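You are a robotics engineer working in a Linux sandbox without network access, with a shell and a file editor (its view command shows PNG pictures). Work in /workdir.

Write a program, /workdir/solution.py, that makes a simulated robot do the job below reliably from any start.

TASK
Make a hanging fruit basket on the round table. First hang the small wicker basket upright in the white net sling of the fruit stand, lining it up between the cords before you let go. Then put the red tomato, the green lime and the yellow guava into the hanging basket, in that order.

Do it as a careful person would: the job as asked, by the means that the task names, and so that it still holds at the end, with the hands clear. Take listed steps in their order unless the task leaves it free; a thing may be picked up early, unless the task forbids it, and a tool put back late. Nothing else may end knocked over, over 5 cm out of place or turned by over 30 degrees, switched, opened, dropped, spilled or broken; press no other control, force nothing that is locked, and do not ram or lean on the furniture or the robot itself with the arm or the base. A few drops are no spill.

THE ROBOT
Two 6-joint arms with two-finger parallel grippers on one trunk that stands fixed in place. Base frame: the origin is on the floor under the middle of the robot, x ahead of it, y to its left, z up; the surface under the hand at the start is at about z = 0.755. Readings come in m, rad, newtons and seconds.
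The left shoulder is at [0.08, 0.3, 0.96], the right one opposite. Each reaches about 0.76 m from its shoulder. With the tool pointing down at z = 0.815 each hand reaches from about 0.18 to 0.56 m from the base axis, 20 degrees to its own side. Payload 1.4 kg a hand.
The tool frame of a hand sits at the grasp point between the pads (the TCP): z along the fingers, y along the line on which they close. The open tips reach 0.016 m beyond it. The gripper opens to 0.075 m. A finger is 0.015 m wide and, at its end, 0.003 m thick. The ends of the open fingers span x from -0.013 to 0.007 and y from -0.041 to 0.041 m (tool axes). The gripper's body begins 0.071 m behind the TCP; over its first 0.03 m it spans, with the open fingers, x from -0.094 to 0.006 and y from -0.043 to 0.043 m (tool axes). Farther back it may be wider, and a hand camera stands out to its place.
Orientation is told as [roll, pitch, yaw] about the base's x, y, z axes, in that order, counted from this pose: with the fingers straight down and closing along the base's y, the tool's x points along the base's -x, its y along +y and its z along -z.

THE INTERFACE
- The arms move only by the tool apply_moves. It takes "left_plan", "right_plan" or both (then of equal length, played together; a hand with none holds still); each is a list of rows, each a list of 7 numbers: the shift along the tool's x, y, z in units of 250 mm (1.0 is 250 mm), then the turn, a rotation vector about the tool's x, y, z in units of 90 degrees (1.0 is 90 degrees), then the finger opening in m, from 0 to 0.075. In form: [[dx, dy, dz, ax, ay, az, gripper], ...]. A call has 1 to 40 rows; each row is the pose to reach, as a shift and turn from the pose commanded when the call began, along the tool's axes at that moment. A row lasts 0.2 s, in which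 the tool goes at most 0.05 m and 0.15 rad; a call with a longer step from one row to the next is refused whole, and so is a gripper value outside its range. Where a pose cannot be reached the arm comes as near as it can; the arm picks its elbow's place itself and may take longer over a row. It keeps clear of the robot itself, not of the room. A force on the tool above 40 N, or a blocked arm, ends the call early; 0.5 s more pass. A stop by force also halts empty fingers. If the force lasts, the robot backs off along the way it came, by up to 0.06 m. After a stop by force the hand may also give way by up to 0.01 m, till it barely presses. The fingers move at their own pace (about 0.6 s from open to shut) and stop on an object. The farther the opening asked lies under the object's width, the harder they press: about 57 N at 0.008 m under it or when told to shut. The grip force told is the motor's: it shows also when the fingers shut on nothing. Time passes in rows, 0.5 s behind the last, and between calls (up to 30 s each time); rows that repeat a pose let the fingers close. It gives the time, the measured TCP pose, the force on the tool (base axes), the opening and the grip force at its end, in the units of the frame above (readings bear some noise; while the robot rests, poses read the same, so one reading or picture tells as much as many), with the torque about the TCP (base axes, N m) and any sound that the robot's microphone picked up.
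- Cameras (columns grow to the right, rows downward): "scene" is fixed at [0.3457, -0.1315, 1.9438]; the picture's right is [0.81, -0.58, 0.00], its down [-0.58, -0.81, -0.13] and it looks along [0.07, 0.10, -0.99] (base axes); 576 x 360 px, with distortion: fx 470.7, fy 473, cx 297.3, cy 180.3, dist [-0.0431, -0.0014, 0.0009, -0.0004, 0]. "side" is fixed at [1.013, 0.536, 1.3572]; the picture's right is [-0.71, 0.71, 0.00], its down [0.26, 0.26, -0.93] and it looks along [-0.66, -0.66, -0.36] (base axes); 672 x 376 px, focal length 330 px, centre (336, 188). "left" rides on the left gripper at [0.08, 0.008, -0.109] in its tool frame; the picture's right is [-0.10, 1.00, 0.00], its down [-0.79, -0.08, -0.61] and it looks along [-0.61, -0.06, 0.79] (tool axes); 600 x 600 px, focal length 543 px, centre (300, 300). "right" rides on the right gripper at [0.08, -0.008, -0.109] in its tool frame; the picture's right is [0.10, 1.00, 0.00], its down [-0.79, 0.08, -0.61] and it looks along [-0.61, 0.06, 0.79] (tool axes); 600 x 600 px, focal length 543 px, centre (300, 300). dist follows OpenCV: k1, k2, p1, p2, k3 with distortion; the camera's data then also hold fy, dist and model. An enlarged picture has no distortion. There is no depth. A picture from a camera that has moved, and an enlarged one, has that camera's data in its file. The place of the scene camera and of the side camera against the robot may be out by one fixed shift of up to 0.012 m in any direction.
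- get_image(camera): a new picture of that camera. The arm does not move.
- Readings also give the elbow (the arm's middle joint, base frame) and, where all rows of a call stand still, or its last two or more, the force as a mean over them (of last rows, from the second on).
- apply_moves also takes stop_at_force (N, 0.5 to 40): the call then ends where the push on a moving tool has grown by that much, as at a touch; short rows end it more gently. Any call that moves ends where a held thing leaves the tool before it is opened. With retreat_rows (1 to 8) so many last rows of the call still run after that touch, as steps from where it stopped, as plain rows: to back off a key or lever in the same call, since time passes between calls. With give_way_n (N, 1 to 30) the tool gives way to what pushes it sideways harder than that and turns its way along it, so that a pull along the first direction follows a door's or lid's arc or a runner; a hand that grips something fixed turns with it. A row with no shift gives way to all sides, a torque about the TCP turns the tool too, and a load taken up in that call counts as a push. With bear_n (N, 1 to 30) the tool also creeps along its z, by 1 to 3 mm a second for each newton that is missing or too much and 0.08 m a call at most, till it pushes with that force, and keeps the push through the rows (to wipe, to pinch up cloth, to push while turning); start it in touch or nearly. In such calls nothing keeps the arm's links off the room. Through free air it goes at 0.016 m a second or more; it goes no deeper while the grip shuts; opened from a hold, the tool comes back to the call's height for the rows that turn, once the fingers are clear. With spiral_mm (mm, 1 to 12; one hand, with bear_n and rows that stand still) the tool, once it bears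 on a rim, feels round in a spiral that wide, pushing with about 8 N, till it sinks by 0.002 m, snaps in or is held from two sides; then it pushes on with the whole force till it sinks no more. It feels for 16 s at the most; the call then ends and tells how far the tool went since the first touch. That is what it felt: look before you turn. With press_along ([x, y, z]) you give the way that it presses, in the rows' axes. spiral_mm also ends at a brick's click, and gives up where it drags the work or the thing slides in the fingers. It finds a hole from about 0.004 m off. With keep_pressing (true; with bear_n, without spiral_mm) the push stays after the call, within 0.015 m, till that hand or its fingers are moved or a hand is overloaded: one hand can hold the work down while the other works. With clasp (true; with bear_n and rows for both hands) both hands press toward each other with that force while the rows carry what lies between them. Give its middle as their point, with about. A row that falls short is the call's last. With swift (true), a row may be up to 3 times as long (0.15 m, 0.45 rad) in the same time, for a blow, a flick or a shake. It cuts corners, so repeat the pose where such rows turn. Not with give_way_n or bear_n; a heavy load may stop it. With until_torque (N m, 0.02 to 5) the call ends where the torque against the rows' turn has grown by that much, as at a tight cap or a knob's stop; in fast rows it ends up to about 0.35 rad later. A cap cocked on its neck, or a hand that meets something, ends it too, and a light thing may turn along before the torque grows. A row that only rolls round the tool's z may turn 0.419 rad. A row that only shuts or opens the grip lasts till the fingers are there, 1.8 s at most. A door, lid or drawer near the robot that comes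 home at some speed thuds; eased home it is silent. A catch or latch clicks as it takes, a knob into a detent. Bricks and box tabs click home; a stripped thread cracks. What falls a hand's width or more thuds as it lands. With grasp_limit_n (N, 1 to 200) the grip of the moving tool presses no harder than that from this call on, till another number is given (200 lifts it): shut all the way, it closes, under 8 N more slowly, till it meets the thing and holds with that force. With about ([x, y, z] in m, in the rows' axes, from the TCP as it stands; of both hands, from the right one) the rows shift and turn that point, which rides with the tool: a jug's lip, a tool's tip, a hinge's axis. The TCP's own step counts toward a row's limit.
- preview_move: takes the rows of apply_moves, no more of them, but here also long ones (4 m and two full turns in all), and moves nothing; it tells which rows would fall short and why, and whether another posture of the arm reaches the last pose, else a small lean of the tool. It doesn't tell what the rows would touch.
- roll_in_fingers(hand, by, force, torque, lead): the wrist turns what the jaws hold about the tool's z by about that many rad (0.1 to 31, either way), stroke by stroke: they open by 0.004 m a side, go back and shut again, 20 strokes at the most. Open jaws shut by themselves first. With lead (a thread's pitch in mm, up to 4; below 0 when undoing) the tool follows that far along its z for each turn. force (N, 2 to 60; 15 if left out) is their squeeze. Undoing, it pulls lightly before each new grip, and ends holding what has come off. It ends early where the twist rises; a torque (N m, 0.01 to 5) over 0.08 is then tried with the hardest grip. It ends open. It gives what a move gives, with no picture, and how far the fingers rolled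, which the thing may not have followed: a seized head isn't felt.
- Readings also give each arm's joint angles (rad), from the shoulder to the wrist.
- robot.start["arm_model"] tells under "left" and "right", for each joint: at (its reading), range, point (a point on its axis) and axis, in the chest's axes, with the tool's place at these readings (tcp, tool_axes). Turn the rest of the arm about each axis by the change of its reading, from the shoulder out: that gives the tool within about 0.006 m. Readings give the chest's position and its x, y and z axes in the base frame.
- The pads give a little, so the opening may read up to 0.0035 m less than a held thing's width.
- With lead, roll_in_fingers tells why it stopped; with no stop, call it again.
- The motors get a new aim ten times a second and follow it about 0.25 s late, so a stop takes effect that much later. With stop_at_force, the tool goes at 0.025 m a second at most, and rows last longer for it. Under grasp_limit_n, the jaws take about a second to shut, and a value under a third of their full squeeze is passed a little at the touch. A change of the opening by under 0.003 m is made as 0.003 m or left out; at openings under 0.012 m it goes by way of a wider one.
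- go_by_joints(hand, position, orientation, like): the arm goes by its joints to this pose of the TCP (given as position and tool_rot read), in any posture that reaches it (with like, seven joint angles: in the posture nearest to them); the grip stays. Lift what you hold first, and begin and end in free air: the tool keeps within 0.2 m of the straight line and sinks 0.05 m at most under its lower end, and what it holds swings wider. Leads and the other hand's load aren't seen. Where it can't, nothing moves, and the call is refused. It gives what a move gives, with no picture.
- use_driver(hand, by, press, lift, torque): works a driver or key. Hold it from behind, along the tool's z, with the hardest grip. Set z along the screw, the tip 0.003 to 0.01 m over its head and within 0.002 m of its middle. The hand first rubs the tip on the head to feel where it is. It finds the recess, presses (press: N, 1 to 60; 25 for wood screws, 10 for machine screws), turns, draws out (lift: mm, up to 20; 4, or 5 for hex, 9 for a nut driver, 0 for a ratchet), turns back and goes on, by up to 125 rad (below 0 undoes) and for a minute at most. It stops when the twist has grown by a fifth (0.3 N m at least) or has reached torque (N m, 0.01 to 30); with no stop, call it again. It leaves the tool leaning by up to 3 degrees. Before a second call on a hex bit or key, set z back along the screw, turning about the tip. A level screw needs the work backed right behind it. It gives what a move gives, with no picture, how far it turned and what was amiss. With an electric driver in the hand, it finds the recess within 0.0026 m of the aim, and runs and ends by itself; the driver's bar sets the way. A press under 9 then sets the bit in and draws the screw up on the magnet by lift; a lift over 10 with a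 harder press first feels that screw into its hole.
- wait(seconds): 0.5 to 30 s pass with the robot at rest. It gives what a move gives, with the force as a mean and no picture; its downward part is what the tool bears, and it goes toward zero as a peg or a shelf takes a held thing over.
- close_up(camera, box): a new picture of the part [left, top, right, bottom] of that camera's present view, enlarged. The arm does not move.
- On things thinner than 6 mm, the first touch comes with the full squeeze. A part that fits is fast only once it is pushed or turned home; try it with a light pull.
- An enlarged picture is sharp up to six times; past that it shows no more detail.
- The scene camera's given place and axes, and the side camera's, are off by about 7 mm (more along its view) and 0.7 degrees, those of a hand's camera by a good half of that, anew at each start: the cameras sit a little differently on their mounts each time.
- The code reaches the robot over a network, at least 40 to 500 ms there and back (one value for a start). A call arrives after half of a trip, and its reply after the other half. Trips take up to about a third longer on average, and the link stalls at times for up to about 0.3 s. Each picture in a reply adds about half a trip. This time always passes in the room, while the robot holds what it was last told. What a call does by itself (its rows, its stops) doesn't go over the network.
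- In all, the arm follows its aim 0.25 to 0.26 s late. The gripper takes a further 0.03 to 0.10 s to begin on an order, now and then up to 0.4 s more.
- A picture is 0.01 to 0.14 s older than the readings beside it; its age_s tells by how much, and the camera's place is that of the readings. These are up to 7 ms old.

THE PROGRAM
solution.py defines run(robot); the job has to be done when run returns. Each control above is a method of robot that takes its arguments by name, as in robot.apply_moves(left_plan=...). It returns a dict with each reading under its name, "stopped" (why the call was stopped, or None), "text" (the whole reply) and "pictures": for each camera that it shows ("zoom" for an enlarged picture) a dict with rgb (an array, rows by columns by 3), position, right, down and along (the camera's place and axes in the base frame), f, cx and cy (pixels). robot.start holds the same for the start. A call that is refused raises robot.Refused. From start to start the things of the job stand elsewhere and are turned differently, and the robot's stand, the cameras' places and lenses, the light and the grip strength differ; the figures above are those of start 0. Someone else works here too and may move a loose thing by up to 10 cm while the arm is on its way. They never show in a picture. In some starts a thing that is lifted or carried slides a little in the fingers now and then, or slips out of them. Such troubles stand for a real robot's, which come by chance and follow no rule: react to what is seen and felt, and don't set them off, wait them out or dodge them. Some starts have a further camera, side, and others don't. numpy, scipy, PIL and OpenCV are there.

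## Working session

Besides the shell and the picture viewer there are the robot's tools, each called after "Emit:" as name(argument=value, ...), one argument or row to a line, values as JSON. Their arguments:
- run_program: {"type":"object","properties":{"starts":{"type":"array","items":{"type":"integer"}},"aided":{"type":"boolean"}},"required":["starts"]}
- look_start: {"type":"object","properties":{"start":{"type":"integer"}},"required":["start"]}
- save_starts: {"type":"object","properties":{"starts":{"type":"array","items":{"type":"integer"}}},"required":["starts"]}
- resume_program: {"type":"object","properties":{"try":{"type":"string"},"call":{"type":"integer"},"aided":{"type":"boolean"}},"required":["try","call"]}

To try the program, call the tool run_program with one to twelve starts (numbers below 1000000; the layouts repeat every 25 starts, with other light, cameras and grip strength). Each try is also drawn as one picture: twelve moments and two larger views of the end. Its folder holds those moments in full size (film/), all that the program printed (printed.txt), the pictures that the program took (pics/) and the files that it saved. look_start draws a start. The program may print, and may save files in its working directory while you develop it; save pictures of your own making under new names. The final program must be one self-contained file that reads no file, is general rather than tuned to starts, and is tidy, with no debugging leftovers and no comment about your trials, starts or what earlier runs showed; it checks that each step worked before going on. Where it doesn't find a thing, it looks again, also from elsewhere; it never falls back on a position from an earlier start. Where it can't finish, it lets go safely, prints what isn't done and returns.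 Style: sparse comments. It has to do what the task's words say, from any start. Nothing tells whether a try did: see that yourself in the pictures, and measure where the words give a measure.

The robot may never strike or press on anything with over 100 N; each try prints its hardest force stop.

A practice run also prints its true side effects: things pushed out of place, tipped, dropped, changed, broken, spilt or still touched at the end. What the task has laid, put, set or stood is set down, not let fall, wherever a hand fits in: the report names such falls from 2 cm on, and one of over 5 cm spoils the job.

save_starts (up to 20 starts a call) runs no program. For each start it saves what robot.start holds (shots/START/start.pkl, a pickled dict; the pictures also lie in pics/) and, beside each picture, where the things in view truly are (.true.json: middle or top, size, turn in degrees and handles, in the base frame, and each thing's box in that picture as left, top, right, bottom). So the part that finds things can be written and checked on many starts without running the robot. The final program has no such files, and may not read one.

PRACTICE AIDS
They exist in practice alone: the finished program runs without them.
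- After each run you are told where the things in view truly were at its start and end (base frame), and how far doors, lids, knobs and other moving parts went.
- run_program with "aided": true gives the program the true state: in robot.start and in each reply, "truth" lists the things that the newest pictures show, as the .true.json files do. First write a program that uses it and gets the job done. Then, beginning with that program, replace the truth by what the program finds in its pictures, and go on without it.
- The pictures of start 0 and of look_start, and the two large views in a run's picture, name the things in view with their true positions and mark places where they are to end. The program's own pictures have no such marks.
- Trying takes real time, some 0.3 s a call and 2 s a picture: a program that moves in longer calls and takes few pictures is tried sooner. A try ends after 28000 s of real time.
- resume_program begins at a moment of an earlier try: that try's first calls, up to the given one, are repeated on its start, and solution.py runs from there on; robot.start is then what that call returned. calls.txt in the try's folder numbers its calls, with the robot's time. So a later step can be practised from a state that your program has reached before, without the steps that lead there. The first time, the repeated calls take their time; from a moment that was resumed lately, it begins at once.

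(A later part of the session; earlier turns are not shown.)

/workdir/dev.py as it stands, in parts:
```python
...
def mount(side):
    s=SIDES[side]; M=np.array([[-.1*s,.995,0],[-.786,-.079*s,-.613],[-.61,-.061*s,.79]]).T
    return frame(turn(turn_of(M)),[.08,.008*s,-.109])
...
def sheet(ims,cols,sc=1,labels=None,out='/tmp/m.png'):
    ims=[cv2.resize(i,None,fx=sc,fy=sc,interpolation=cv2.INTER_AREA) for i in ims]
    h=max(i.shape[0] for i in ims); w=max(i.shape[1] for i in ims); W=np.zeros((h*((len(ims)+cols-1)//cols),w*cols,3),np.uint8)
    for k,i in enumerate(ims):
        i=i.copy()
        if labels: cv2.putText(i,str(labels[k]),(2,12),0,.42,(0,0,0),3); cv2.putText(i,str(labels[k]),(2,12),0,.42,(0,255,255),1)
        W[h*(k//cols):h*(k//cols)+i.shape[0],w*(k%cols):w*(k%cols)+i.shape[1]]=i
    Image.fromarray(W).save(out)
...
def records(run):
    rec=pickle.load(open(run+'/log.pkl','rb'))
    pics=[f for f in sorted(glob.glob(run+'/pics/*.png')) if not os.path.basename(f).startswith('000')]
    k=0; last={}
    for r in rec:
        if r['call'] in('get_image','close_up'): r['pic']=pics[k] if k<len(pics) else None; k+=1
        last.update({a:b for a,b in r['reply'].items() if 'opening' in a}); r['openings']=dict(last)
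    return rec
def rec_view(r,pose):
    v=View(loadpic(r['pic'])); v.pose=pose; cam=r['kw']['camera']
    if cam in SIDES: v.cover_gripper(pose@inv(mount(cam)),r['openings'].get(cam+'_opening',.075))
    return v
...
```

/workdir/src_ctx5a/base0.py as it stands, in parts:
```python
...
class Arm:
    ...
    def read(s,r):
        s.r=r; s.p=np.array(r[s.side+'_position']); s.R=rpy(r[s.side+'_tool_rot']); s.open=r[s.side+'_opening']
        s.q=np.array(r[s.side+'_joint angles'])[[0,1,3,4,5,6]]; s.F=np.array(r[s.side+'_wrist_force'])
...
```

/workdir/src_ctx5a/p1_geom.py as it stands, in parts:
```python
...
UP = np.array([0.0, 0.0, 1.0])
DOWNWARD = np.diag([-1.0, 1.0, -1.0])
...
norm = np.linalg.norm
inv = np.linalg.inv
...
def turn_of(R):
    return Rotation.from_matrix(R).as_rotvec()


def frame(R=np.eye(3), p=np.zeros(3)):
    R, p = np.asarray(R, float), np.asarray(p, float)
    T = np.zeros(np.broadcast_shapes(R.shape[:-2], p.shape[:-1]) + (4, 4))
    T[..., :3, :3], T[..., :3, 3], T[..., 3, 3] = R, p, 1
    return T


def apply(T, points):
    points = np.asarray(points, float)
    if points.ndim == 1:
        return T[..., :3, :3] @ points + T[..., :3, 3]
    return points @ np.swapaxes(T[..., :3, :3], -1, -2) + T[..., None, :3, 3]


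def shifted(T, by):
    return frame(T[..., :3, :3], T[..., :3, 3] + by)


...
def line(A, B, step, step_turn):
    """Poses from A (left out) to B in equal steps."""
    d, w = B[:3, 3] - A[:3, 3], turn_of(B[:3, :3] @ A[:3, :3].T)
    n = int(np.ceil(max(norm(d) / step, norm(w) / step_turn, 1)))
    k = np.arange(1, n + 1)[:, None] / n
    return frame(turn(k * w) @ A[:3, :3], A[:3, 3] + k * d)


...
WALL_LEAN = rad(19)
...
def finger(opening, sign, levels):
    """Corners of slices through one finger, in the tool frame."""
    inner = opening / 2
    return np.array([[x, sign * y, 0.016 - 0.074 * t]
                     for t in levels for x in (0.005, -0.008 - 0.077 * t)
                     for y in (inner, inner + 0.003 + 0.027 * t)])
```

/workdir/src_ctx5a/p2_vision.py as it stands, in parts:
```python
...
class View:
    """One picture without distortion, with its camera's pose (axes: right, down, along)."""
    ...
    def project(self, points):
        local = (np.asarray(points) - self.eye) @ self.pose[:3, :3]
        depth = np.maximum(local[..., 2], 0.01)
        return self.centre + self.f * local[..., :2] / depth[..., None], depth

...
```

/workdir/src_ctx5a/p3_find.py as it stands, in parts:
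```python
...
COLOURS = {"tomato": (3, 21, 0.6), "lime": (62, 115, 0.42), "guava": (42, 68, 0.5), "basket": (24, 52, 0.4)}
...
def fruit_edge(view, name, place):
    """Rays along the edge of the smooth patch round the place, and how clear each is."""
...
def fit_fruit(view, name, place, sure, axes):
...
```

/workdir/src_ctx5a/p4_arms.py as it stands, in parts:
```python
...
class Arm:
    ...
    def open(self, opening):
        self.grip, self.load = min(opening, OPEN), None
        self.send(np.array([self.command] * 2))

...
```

View /tmp/m.png

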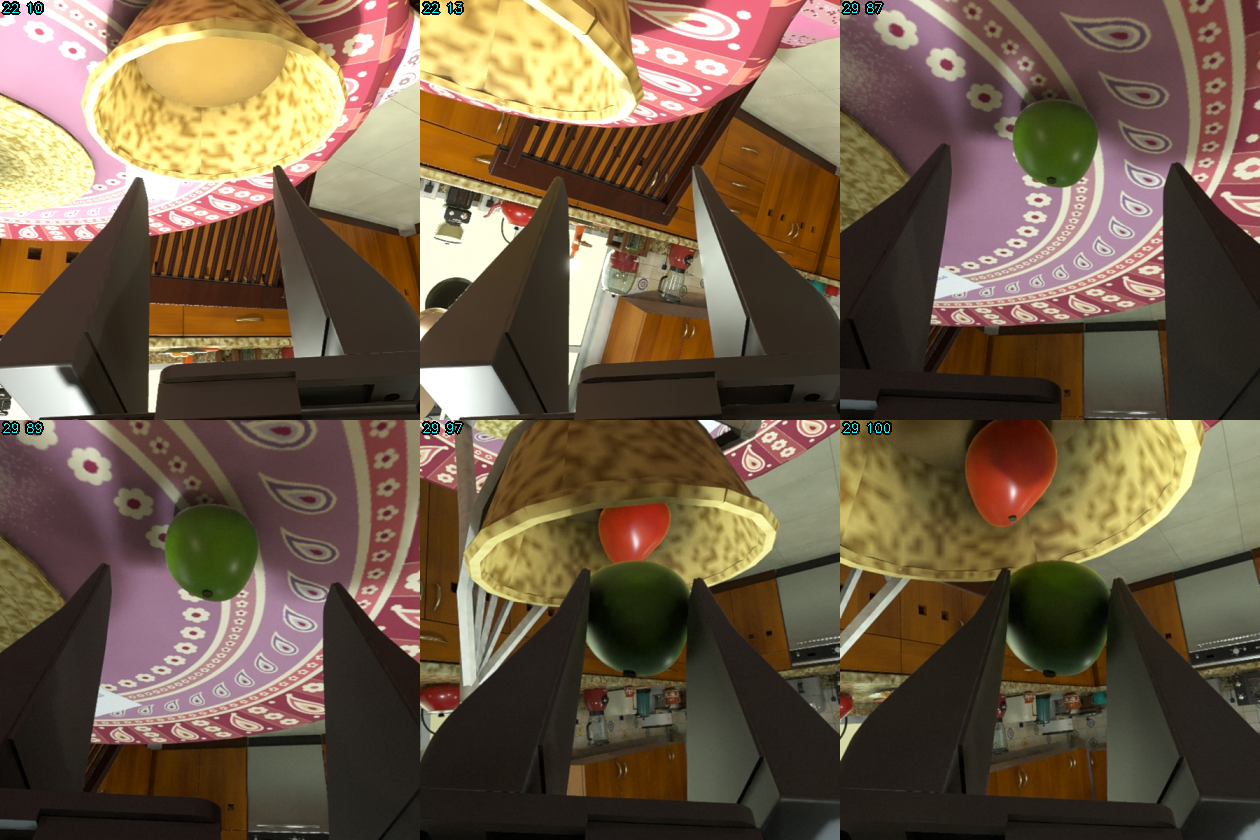

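Emit:
resume_program(
  try="019_start22",
  call=20,
  aided=true,
)

```text
start 22: the program ran to its end; ended at 30 s after 3 calls; force stops 0; side effects: bread basket is still touched; picture: runs/020_start22/film.png
truly, at the start (base frame, m): bread basket middle [0.6, 0.258, 0.789], turned 114.0 degrees; macrame banana stand middle [0.614, -0.048, 0.939], turned 135.0 degrees; plum tomato middle [0.384, -0.067, 0.778], turned -102.0 degrees; lime middle [0.427, 0.116, 0.777], turned 112.0 degrees; guava middle [0.339, 0.055, 0.777], turned -35.0 degrees; straw mat middle [0.681, -0.058, 0.757], turned 135.0 degrees
truly, at the end (base frame, m): bread basket middle [0.589, 0.316, 0.945], turned 150.0 degrees; macrame banana stand middle [0.614, -0.048, 0.939], turned 135.0 degrees; plum tomato middle [0.384, -0.067, 0.778], turned -102.0 degrees; lime middle [0.427, 0.116, 0.777], turned 112.0 degrees; guava middle [0.339, 0.055, 0.777], turned -35.0 degrees; shopping note middle [0.802, 0.137, 0.755], its own corners [[0.866, 0.145, 0.755], [0.767, 0.192, 0.755], [0.737, 0.128, 0.755], [0.837, 0.082, 0.756]], 100% lying open
0.0048 32.0 stopped in row 9 (left hand): the held thing left the tool; the commanded pose is now the measured one (array([ 0.023 , -0.0643,  0.0661]), 9)
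```

```bash
cd /workdir; cat > /tmp/a.py <<'E'
exec(open('dev.py').read())
def rd(p,side): return frame(Rotation.from_euler("xyz", p[side+"_tool_rot"]).as_matrix() @ DOWNWARD, p[side+"_position"])
for run in sorted(glob.glob('runs/01[6-9]*')):
    if not os.path.exists(run+'/log.pkl'): continue
    last=None; out=[]
    for r in pickle.load(open(run+'/log.pkl','rb')):
        if r['call']=='apply_moves' and r['held']:
            side,(nm,_)=r['held']; p=r['reply']; t=r['truth'].get(nm)
            cur=(nm,round(p[side+'_opening']*1e3,1),*(apply(inv(rd(p,side)),t['centre'])*1e3).round())
            if last is None or last[0]!=nm or abs(last[1]-cur[1])>.5 or norm(np.array(last[2:])-cur[2:])>7: out.append(f"{r['n']}:{nm[0]} {cur[1]} {np.array(cur[2:])}")
            last=cur
    print(run[5:],' | '.join(out))
E
python -c "import sys; sys.path.insert(0,'.'); exec(open('/tmp/a.py').read())"
```

```text
016_start1 15:b 10.3 [ 28. -66.  30.] | 18:b 10.3 [ 28. -58.  33.] | 57:t 45.8 [5. 2. 0.] | 92:l 40.8 [8. 2. 7.] | 120:g 41.1 [8. 4. 5.]
016_start11 15:b 9.6 [ 45. -62.  29.] | 18:b 9.3 [ 36. -61.  29.] | 93:t 44.2 [-2. -4. -2.] | 127:l 41.0 [10. -5.  2.] | 154:g 43.2 [-9. -5.  3.] | 155:g 42.9 [-1.  1.  0.] | 159:g 41.3 [1. 1. 0.]
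016_start19 17:b 8.9 [ 35. -66.  28.] | 20:b 8.1 [ 35. -65.  29.] | 62:t 43.2 [ -0. -24.  15.] | 63:t 42.9 [35.  0. 16.] | 65:t 42.9 [64. 17. 26.] | 67:t 42.9 [32. -5. 12.] | 68:t 42.9 [40. -1. 16.] | 177:l 35.9 [ 42. -29.  14.] | 178:l 22.4 [ 417. -105.   41.]
016_start8 16:b 4.9 [ 38. -68.  17.] | 19:b 4.9 [ 41. -77.  13.] | 66:t 44.2 [ 8. -3.  3.] | 67:t 44.2 [ 2.  1. 10.] | 98:l 40.6 [  7. -11.   8.] | 99:l 40.6 [5. 2. 6.] | 127:g 43.4 [11. -5.  8.] | 128:g 43.4 [ 2. -5. 11.]
018_start10 17:b 9.5 [ 33. -65.  40.] | 62:t 44.8 [-5.  0.  5.] | 63:t 44.8 [-9.  5. -0.] | 91:l 42.6 [-4.  3.  2.] | 92:l 42.6 [-9.  5. -4.] | 119:g 43.3 [-0. -0.  4.] | 120:g 42.9 [ 3.  6. -6.]
018_start11 17:b 5.4 [ 38. -61.  21.] | 44:b 6.4 [ 29. -64.  14.] | 49:b 5.8 [ 36. -61.  18.]
018_start19 19:b 6.2 [ 46. -63.  38.] | 65:t 44.3 [ -4. -25.  12.] | 66:t 44.3 [32. -5. 12.] | 68:t 44.3 [57.  0. 18.] | 70:t 44.3 [35. -8. 12.] | 92:l 40.5 [ 31. -28.  16.] | 93:l 40.2 [ 33. -16.  25.] | 121:g 43.5 [ 25. -27.   8.] | 122:g 42.1 [ 28. -18.  14.] | 124:g 42.1 [ 42. -23.  18.] | 126:g 42.1 [ 30. -21.  14.]
018_start5 16:b 7.0 [ 44. -58.  31.] | 19:b 7.0 [ 48. -46.  37.] | 63:t 44.0 [ 4. -3. -3.] | 93:l 42.8 [-6. -1.  4.] | 94:l 41.8 [ 3. -0.  4.] | 121:g 39.8 [ 7. -4. -6.]
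019_start22 17:b 10.2 [ 34. -68.  27.] | 21:b 0.0 [349. 224. 419.]
019_start29 18:b 12.2 [ 35. -66.  17.] | 66:t 42.8 [-20.  -4.  18.] | 67:t 42.8 [-9. -6. 16.] | 95:l 34.9 [ -9. -12.  28.] | 96:l 34.9 [-9. -5. 27.] | 123:g 41.0 [-2. -3. 13.] | 124:g 41.0 [-8.  4. 14.]
019_start36 16:b 5.6 [ 46. -61.  20.] | 62:t 43.7 [-3. -4. -0.] | 91:l 39.9 [10. -4.  1.] | 92:l 39.9 [ 5.  2. -2.] | 119:g 42.3 [-4. -4.  1.] | 120:g 42.3 [ 2. -2. -3.]
019_start6 17:b 5.3 [ 36. -63.  28.] | 21:b 5.3 [ 36. -53.  38.] | 69:t 45.6 [-13.  -1.  11.] | 70:t 45.6 [ 5. -1. 10.] | 77:t 43.1 [10. -2. 13.] | 99:l 40.3 [  8. -11.   9.] | 126:g 43.4 [10. -8. 11.]
```

View /workdir/runs/020_start22/film.png

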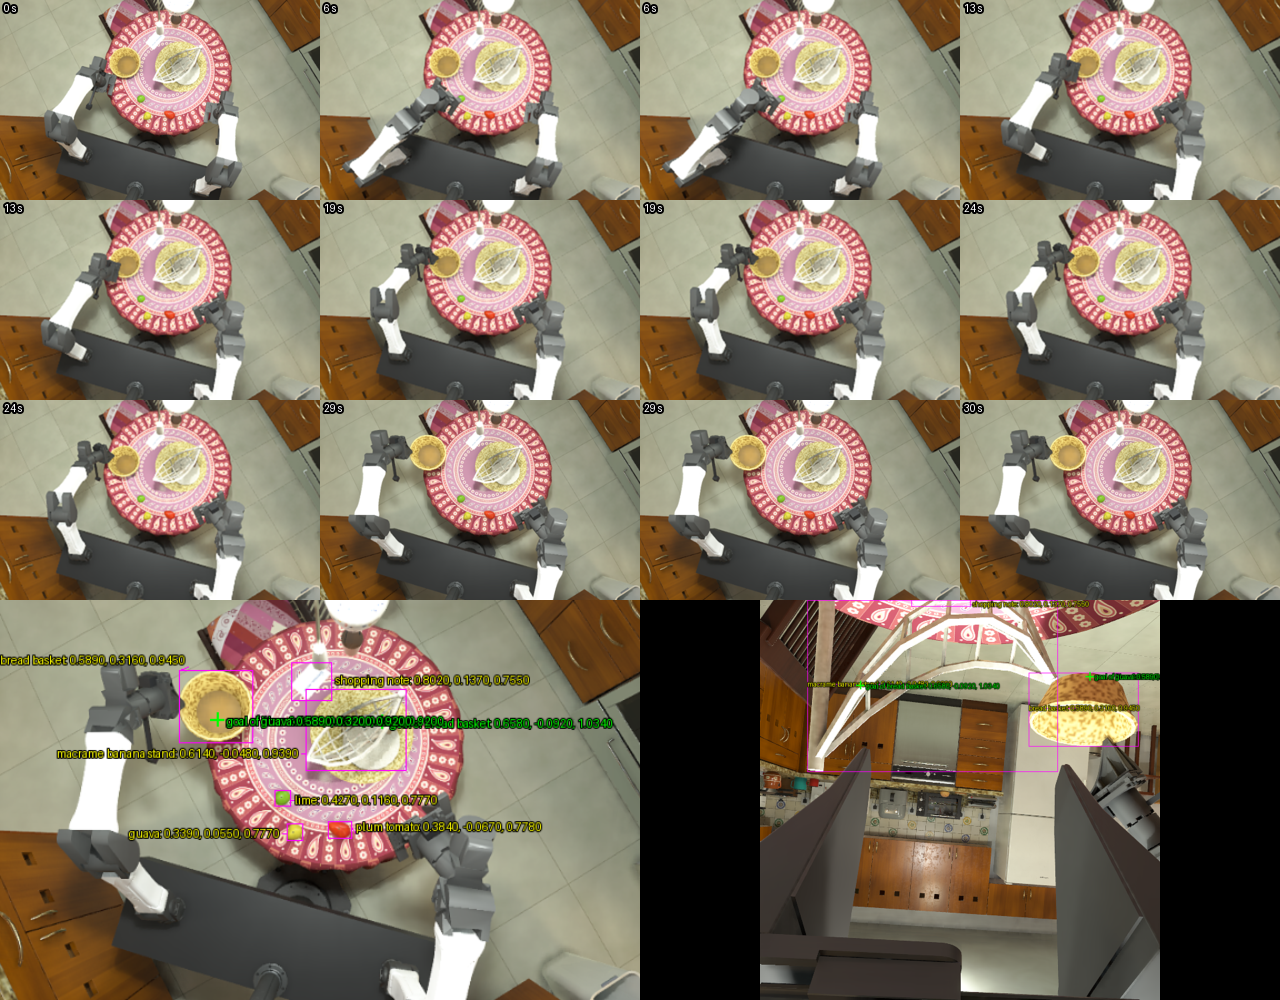

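```bash
cd /workdir; cat > mktest.sh <<'X'
#!/bin/bash
cd /workdir; cat src/p1_geom.py src/p2_vision.py src/p3_find.py src/p4_arms.py > solution.py; cat >> solution.py <<E

def run(robot):
    def rd(rep):
        return frame(Rotation.from_euler("xyz", rep["left_tool_rot"]).as_matrix() @ DOWNWARD, rep["left_position"])
    A = rd(robot.start); B = rd({"left_tool_rot": [-0.234, -0.658, 0.209], "left_position": [0.5599, 0.3436, 1.03]})
    cmd = A
    def go(goal, grip=0.0, step=0.022, **k):
        nonlocal cmd
        path = line(cmd, goal, step, 4 * step); steps = inv(cmd) @ np.concatenate([path, path[-1:]])
        rows = np.c_[steps[:, :3, 3] / 0.25, turn_of(steps[:, :3, :3]) / (np.pi / 2), np.full(len(steps), grip)]
        rep = robot.apply_moves(left_plan=rows.tolist(), **k); cmd = goal
        t = [x for x in rep["truth"] if "basket" in x["name"]]
        print(rep["t"], rep["left_opening"], rep["left_gripper_force"], rep["stopped"], t and ((apply(inv(rd(rep)), t[0]["centre"]) * 1e3).round(), t[0]["tilt"]))
        return rep["stopped"]
    robot.get_image(camera="scene")
    if $2: A = shifted(A, -$2 * np.array([0.0, np.sin(WALL_LEAN), np.cos(WALL_LEAN)])); go(A, 0.05)
    go(A, grasp_limit_n=$1); go(A, grasp_limit_n=$1)
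    A = shifted(A, 0.04 * UP)
    for goal in (A, B, A, B, A):
        if go(goal): break
E
X
chmod +x mktest.sh; ./mktest.sh 15 0
```

```text
(no output)
```

Emit:
resume_program(
  try="019_start22",
  call=14,
  aided=true,
)

```text
start 22: the program ran to its end; ended at 28 s after 5 calls; force stops 0; side effects: bread basket was dropped, not set down; picture: runs/021_start22/film.png
truly, at the start (base frame, m): bread basket middle [0.6, 0.258, 0.789], turned 114.0 degrees; macrame banana stand middle [0.614, -0.048, 0.939], turned 135.0 degrees; plum tomato middle [0.384, -0.067, 0.778], turned -102.0 degrees; lime middle [0.427, 0.116, 0.777], turned 112.0 degrees; guava middle [0.339, 0.055, 0.777], turned -35.0 degrees; straw mat middle [0.681, -0.058, 0.757], turned 135.0 degrees
truly, at the end (base frame, m): bread basket middle [0.589, 0.29, 0.789], turned 134.0 degrees; macrame banana stand middle [0.614, -0.048, 0.939], turned 135.0 degrees; plum tomato middle [0.384, -0.067, 0.778], turned -102.0 degrees; lime middle [0.427, 0.116, 0.777], turned 112.0 degrees; guava middle [0.339, 0.055, 0.777], turned -35.0 degrees; shopping note middle [0.802, 0.137, 0.755], its own corners [[0.866, 0.145, 0.755], [0.767, 0.192, 0.755], [0.737, 0.128, 0.755], [0.837, 0.082, 0.756]], 100% lying open
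22.8 0.0105 18.5 None (array([ 33., -69.,  26.]), 1)
23.9 0.0105 18.4 None (array([ 33., -69.,  26.]), 1)
25.1 0.0105 18.5 None (array([ 35., -68.,  27.]), 3)
28.0 0.0 1.2 stopped in row 10 (left hand): the held thing left the tool; the commanded pose is now the measured one (array([125., -11., 201.]), 0)
```

```bash
cd /workdir && ./mktest.sh 200 0
```

```text
(no output)
```

Emit:
resume_program(
  try="019_start22",
  call=14,
  aided=true,
)

```text
start 22: the program ran to its end; ended at 34 s after 8 calls; force stops 0; side effects: bread basket is still touched; picture: runs/022_start22/film.png
truly, at the start (base frame, m): bread basket middle [0.6, 0.258, 0.789], turned 114.0 degrees; macrame banana stand middle [0.614, -0.048, 0.939], turned 135.0 degrees; plum tomato middle [0.384, -0.067, 0.778], turned -102.0 degrees; lime middle [0.427, 0.116, 0.777], turned 112.0 degrees; guava middle [0.339, 0.055, 0.777], turned -35.0 degrees; straw mat middle [0.681, -0.058, 0.757], turned 135.0 degrees
truly, at the end (base frame, m): bread basket middle [0.612, 0.254, 0.824], turned 120.0 degrees; macrame banana stand middle [0.614, -0.048, 0.939], turned 135.0 degrees; plum tomato middle [0.384, -0.067, 0.778], turned -102.0 degrees; lime middle [0.427, 0.116, 0.777], turned 112.0 degrees; guava middle [0.339, 0.055, 0.777], turned -35.0 degrees; shopping note middle [0.802, 0.137, 0.755], its own corners [[0.866, 0.145, 0.755], [0.767, 0.192, 0.755], [0.737, 0.128, 0.755], [0.837, 0.082, 0.756]], 100% lying open; straw mat middle [0.681, -0.058, 0.757], turned 135.0 degrees
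20.6 0.0102 53.8 None (array([ 34., -69.,  26.]), 1)
21.7 0.0102 54.1 None (array([ 34., -69.,  26.]), 1)
22.9 0.0102 54.0 None (array([ 36., -68.,  27.]), 4)
25.6 0.0099 54.2 None (array([ 32., -66.,  30.]), 13)
28.2 0.0095 54.2 None (array([ 33., -70.,  31.]), 3)
30.9 0.0095 54.0 None (array([ 32., -66.,  32.]), 12)
33.5 0.0095 54.1 None (array([ 31., -71.,  34.]), 5)
```

```bash
cd /workdir && ./mktest.sh 40 0.012
```

```text
(no output)
```

Emit:
resume_program(
  try="019_start22",
  call=14,
  aided=true,
)

```text
start 22: the program ran to its end; ended at 37 s after 9 calls; force stops 0; side effects: bread basket is still touched; picture: runs/023_start22/film.png
truly, at the start (base frame, m): bread basket middle [0.6, 0.258, 0.789], turned 114.0 degrees; macrame banana stand middle [0.614, -0.048, 0.939], turned 135.0 degrees; plum tomato middle [0.384, -0.067, 0.778], turned -102.0 degrees; lime middle [0.427, 0.116, 0.777], turned 112.0 degrees; guava middle [0.339, 0.055, 0.777], turned -35.0 degrees; straw mat middle [0.681, -0.058, 0.757], turned 135.0 degrees
truly, at the end (base frame, m): bread basket middle [0.609, 0.253, 0.825], turned 121.0 degrees; macrame banana stand middle [0.614, -0.048, 0.939], turned 135.0 degrees; plum tomato middle [0.384, -0.067, 0.778], turned -102.0 degrees; lime middle [0.427, 0.116, 0.777], turned 112.0 degrees; guava middle [0.339, 0.055, 0.777], turned -35.0 degrees; shopping note middle [0.802, 0.137, 0.755], its own corners [[0.866, 0.145, 0.755], [0.767, 0.192, 0.755], [0.737, 0.128, 0.755], [0.837, 0.082, 0.756]], 100% lying open; straw mat middle [0.681, -0.058, 0.757], turned 135.0 degrees
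20.2 0.05 0.1 None (array([ 31., -69.,  16.]), 0)
22.4 0.0112 34.9 None (array([ 28., -68.,  17.]), 1)
23.5 0.0112 34.6 None (array([ 28., -68.,  17.]), 1)
24.7 0.0112 35.1 None (array([ 29., -67.,  18.]), 4)
27.6 0.0112 34.9 None (array([ 28., -65.,  18.]), 16)
30.4 0.0109 32.5 None (array([ 27., -71.,  21.]), 2)
33.8 0.0102 31.8 None (array([ 23., -66.,  25.]), 10)
36.6 0.0102 31.9 None (array([ 24., -71.,  25.]), 6)
```

```bash
cd /workdir && cat > /tmp/a.py <<'E'
exec(open('dev.py').read())
BRIGHT=0.04
COLOURS['lime']=(55,125,.3); COLOURS['tomato']=(0,25,.5); COLOURS['guava']=(35,75,.35)
ims=[];lab=[]
for run in sorted(glob.glob('runs/01[689]*')):
    if not os.path.exists(run+'/log.pkl'): continue
    seen=set(); lastlying=None
    for r in records(run):
        if r['call']=='apply_moves' and 'close' in r['stack'] and lastlying: atclose=r['reply']
        for e in r.get('fruit',[]):
            name,pose,places,res=e[:4]
            if 'regard_lying' in r['stack']: lastlying=(r,e)
            if 'regard_held' in r['stack'] and name not in seen:
                seen.add(name); cam=r['kw']['camera']; v=rec_view(r,pose); tool=pose@inv(mount(cam))
                exp=(tool@r['held'][1][1])
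                p,q=fit_fruit(v,name,exp[:3,3],(.02,.02,.02,.3),exp[:3,:3]); p,q=fit_fruit(v,name,p[:3,3],(.02,.02,.02,.3),exp[:3,:3])
                print(run[5:],name,'open %.1f'%(r['openings'][cam+'_opening']*1e3),'plan',(r['held'][1][1][:3,3]*1e3).round(),'seen',(apply(inv(tool),p[:3,3])*1e3).round(),'q %.2f'%q)
                im=np.clip(255*(v.rgb/255)**.6,0,255).astype(np.uint8).copy()
                for ray in fruit_edge(v,name,p[:3,3])[0]: cv2.circle(im,tuple(v.project(v.eye+ray)[0].round().astype(int).tolist()),2,(0,255,255),-1)
                ims.append(im[140:460,150:470]); lab.append(f"{run[5:]} {name[0]}")
sheet(ims,8,.5,lab)
E
python -c "import sys; sys.path.insert(0,'.'); exec(open('/tmp/a.py').read())"
```

```text
018_start10 tomato open 44.8 plan [-2.  1.  3.] seen [-6.  4.  7.] q 0.95
018_start10 lime open 42.6 plan [-6.  2.  1.] seen [-7.  6.  3.] q 0.86
018_start10 guava open 42.9 plan [-3. -1.  3.] seen [ 4. -4.  3.] q 0.87
018_start19 tomato open 44.3 plan [-1. -3.  3.] seen [-3.  2.  9.] q 1.00
018_start19 lime open 40.2 plan [-1.  0.  4.] seen [ 4. -0.  5.] q 1.00
018_start19 guava open 42.1 plan [-0. -1.  1.] seen [-0.  1.  5.] q 1.00
018_start5 tomato open 44.0 plan [-3. -1.  3.] seen [-8.  2. 11.] q 1.00
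018_start5 lime open 41.8 plan [-3.  1.  1.] seen [ 0. -0.  1.] q 1.00
018_start5 guava open 39.8 plan [-0. -1.  3.] seen [-2.  5.  1.] q 1.00
019_start29 tomato open 42.8 plan [-2.  2.  1.] seen [-7.  5. 11.] q 1.00
019_start29 lime open 34.9 plan [ 0. -0.  3.] seen [-4.  5.  9.] q 1.00
019_start29 guava open 41.0 plan [-4. -0.  2.] seen [ 16.   0. -14.] q 0.90
019_start36 tomato open 43.7 plan [-2.  1.  3.] seen [-9.  5. 17.] q 0.86
019_start36 lime open 39.9 plan [1. 0. 4.] seen [0. 6. 3.] q 1.00
019_start36 guava open 42.3 plan [-2.  2.  3.] seen [-3.  5.  2.] q 0.99
019_start6 tomato open 45.6 plan [-4.  0.  3.] seen [-8.  3.  7.] q 1.00
019_start6 lime open 40.0 plan [-1.  1.  3.] seen [1. 5. 5.] q 1.00
019_start6 guava open 43.4 plan [ 0. -1.  4.] seen [1. 2. 5.] q 1.00
```

View /tmp/m.png

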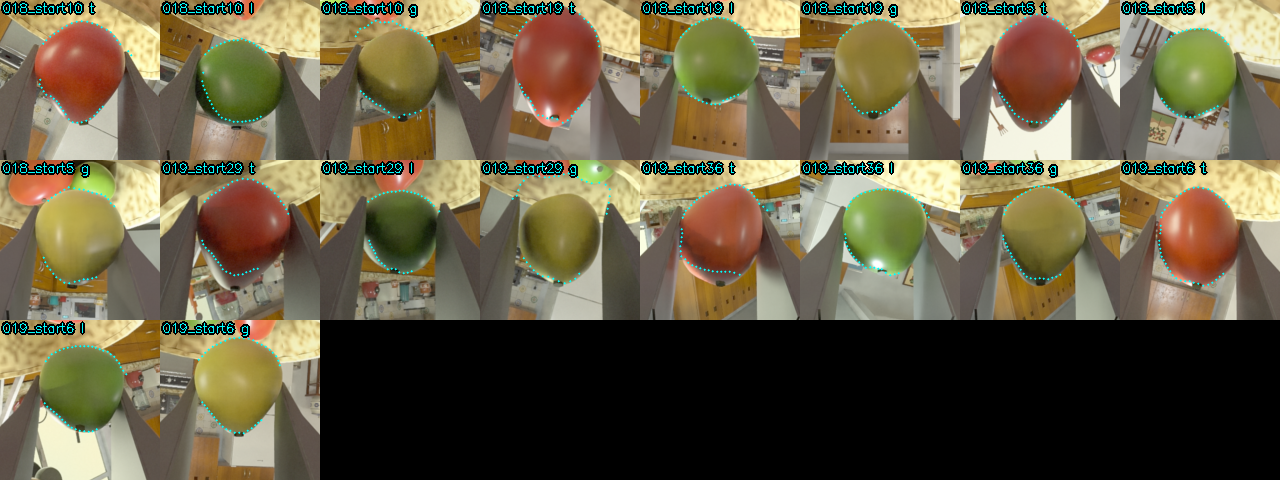

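```bash
cd /workdir && cat > /tmp/a.py <<'E'
exec(open('dev.py').read())
def rd(p,side): return frame(Rotation.from_euler("xyz", p[side+"_tool_rot"]).as_matrix() @ DOWNWARD, p[side+"_position"])
for run in sorted(glob.glob('runs/01[89]*')):
    if not os.path.exists(run+'/log.pkl'): continue
    looks=[]; last=None
    for r in records(run):
        if r['call']=='apply_moves':
            if 'close' in r['stack'] and looks:
                T=rd(r['reply'],'right'); out=f"{run[5:]} {looks[0][0]} open {r['reply']['right_opening']*1e3:.1f} "
                for nm,Tl,inhand in looks[-2:]: out+=f" seen {(inhand*1e3).round()} -> {(apply(inv(T)@Tl,inhand)*1e3).round()}"
                print(out); looks=[]
            last=r['reply']
        for e in r.get('fruit',[]):
            if 'regard_lying' in r['stack']:
                name,pose,places,res=e[:4]; looks.append((name,rd(last,'right'),apply(mount('right')@inv(pose),res[0][:3,3])))
ims=[]
for run,n in (('runs/019_start29',97),('runs/019_start36',92),('runs/018_start5',96),('runs/019_start6',102)):
    r=[r for r in records(run) if r['n']>=n and r['call']=='get_image'][0]; im=np.array(Image.open(r['pic']).convert('RGB'))
    ims.append(cv2.resize((255*(im[150:450,150:450]/255)**.5).astype(np.uint8),None,fx=1.05,fy=1.05))
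for s in (29,36,5,6):
    im=np.array(Image.open(glob.glob(f'runs/01[89]_start{s}/pics/000_right.png')[0]).convert('RGB')); ims.append(cv2.resize((255*(im[130:530,100:500]/255)**.5).astype(np.uint8),(315,315)))
sheet(ims,4)
E
python -c "import sys; sys.path.insert(0,'.'); exec(open('/tmp/a.py').read())"
```

```text
018_start10 tomato open 44.8  seen [-7. -4. 71.] -> [-4.  3.  3.] seen [-0. -1. 54.] -> [-4.  2.  4.]
018_start10 lime open 42.6  seen [-4. -1. 75.] -> [-5.  1.  1.] seen [-6.  1. 54.] -> [-5.  2.  1.]
018_start10 guava open 43.3  seen [-10.  12.  75.] -> [-3. -0.  4.] seen [-4. -2. 54.] -> [-3. -1.  4.]
018_start19 tomato open 44.3  seen [10. -3. 81.] -> [-1.  6.  1.] seen [-1. -2. 56.] -> [-0.  3.  3.]
018_start19 lime open 40.5  seen [ 1.  7. 75.] -> [-8. -2.  3.] seen [-6.  6. 56.] -> [-8.  1.  4.]
018_start19 guava open 43.2  seen [-4.  7. 84.] -> [-10.  -4.   1.] seen [-2.  3. 54.] -> [-7.  0.  1.]
018_start5 tomato open 44.0  seen [-14.  -0.  88.] -> [-6. -5.  3.] seen [-1.  0. 53.] -> [-5. -3.  3.]
018_start5 lime open 42.8  seen [-0.  2. 79.] -> [1. 1. 2.] seen [-2.  2. 52.] -> [-1.  2.  1.]
018_start5 guava open 39.9  seen [-8. -1. 87.] -> [0. 3. 3.] seen [-5.  2. 54.] -> [-1.  2.  4.]
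019_start29 tomato open 42.8  seen [ 1. -1. 74.] -> [-3.  4.  1.] seen [-3.  0. 52.] -> [-4.  4.  1.]
019_start29 lime open 38.9  seen [-13.   4.  67.] -> [-7. -2.  4.] seen [-1.  1. 54.] -> [-5. -0.  3.]
019_start29 guava open 41.0  seen [-14.  -7.  75.] -> [-7. -7.  4.] seen [-4. -2. 51.] -> [-6. -5.  3.]
019_start36 tomato open 43.7  seen [-1.  8. 76.] -> [-2.  3.  1.] seen [-5. -1. 56.] -> [-3.  3.  2.]
019_start36 lime open 39.9  seen [-3.  2. 75.] -> [-1. -2.  3.] seen [-1.  4. 55.] -> [-0.  0.  4.]
019_start36 guava open 42.3  seen [-3.  5. 78.] -> [-2.  4.  3.] seen [-5.  1. 53.] -> [-3.  3.  3.]
019_start6 tomato open 45.6  seen [ 9. -1. 76.] -> [-0.  2.  1.] seen [-1.  1. 55.] -> [-1.  1.  3.]
019_start6 lime open 40.3  seen [-3. -2. 80.] -> [-3.  5.  2.] seen [-2.  2. 52.] -> [-3.  4.  3.]
019_start6 guava open 43.4  seen [-3.  2. 77.] -> [-1.  5.  3.] seen [-2. -1. 53.] -> [-1.  3.  3.]
```

View /tmp/m.png

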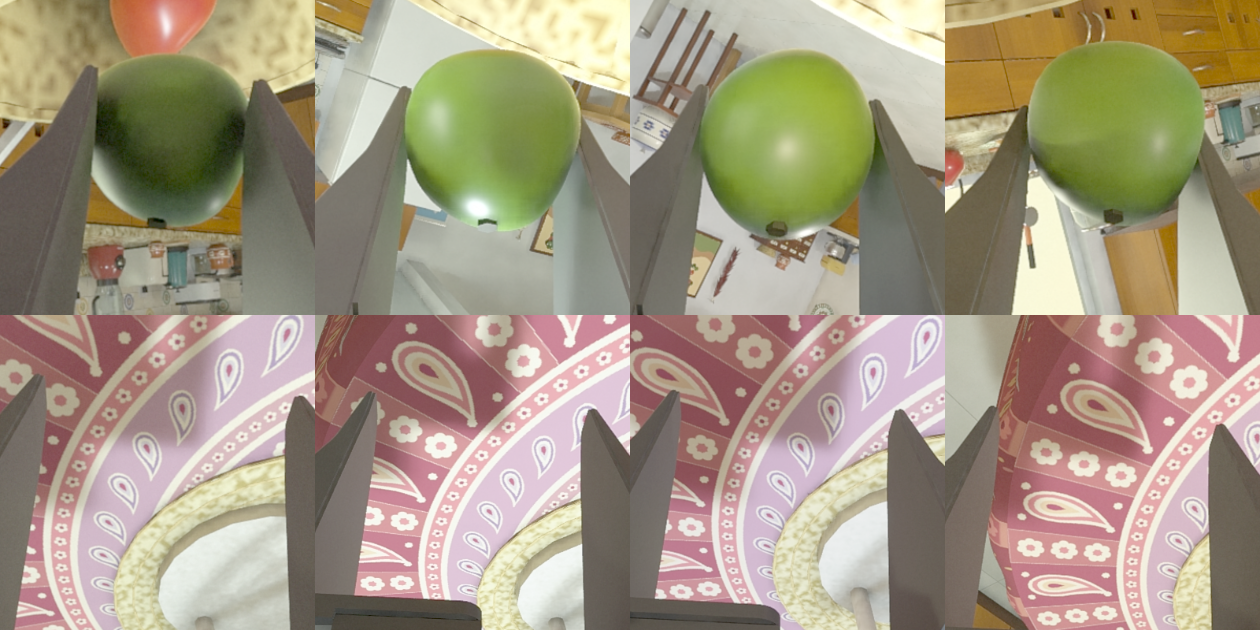

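```bash
cd /workdir && cat > /tmp/a.py <<'E'
exec(open('dev.py').read())
def rd(p,side): return frame(Rotation.from_euler("xyz", p[side+"_tool_rot"]).as_matrix() @ DOWNWARD, p[side+"_position"])
ims=[];lab=[]
for s in range(40):
    st=pickle.load(open(f'shots/{s}/start.pkl','rb'))
    for side in ('right',):
        v=View(st['pictures'][side]); T=rd(st,side); M=inv(T)@v.pose
        tips=v.project(apply(T,[[.005,-.0375,.016],[.005,.0375,.016]]))[0]
        if s in (0,5,6,29,36) : print(s,v.size,v.f,v.centre,M[:3,3].round(4),tips.round().ravel())
        im=(255*(st['pictures'][side]['rgb']/255)**.6).astype(np.uint8).copy()
        for sg in (1,-1):
            c=v.project(apply(T,finger(.075,sg,(0,1))))[0].round().astype(int)
            for k in range(4): cv2.line(im,tuple(c[k].tolist()),tuple(c[k+4].tolist()),(0,255,255),1)
        a,b=tips.round().astype(int)
        ims.append(np.hstack([im[p[1]-45:p[1]+75,p[0]-40:p[0]+40] for p in (a,b)])); lab.append(s)
sheet(ims,8,1,lab)
E
python -c "import sys; sys.path.insert(0,'.'); exec(open('/tmp/a.py').read())"; cat runs/019_start29/pics/000_right.json | tr -d ' \n' | cut -c1-400
```

```text
0 [600 600] 543.0 [299.5 299.5] [ 0.08   -0.0072 -0.1091] [158. 223. 437. 247.]
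5 [600 600] 543.0 [299.5 299.5] [ 0.0806 -0.0082 -0.1094] [162. 225. 440. 250.]
6 [600 600] 543.0 [299.5 299.5] [ 0.0796 -0.0074 -0.1091] [159. 224. 439. 247.]
29 [600 600] 543.0 [299.5 299.5] [ 0.0803 -0.0083 -0.1095] [161. 225. 440. 248.]
36 [600 600] 543.0 [299.5 299.5] [ 0.0802 -0.0083 -0.1093] [162. 225. 440. 249.]
{"position":[0.3176,-0.3107,0.9935],"right":[-0.0981,0.9951,-0.0045],"down":[0.7844,0.0801,0.6151],"along":[0.6125,0.0568,-0.7884],"f":543.0,"cx":300.0,"cy":300.0,"age_s":0.038}
```

View /tmp/m.png

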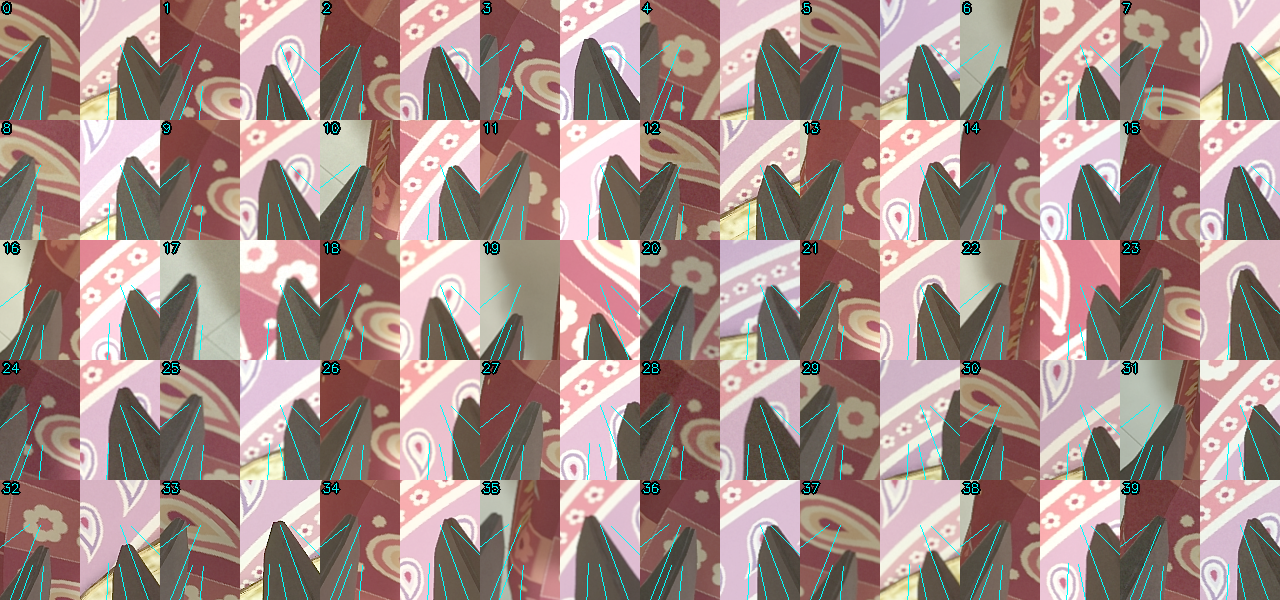

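```bash
cd /workdir; cat > /tmp/a.py <<'E'
exec(open('dev.py').read())
def rd(p,side): return frame(Rotation.from_euler("xyz", p[side+"_tool_rot"]).as_matrix() @ DOWNWARD, p[side+"_position"])
ims=[]
for s,side in ((2,'right'),(12,'left')):
    st=pickle.load(open(f'shots/{s}/start.pkl','rb'))
    v=View(st['pictures'][side]); T=rd(st,side)
    im=(255*(st['pictures'][side]['rgb']/255)**.6).astype(np.uint8).copy()
    for sg in (1,-1):
        c=v.project(apply(T,finger(.075,sg,(0,1))))[0].round().astype(int)
        for k in range(4): cv2.line(im,tuple(c[k].tolist()),tuple(c[k+4].tolist()),(0,255,255),1)
    ims.append(cv2.resize(im[180:],None,fx=1.6,fy=1.6,interpolation=cv2.INTER_CUBIC))
sheet(ims,1)
E
python -c "import sys; sys.path.insert(0,'.'); exec(open('/tmp/a.py').read())"
```

```text
(no output)
```

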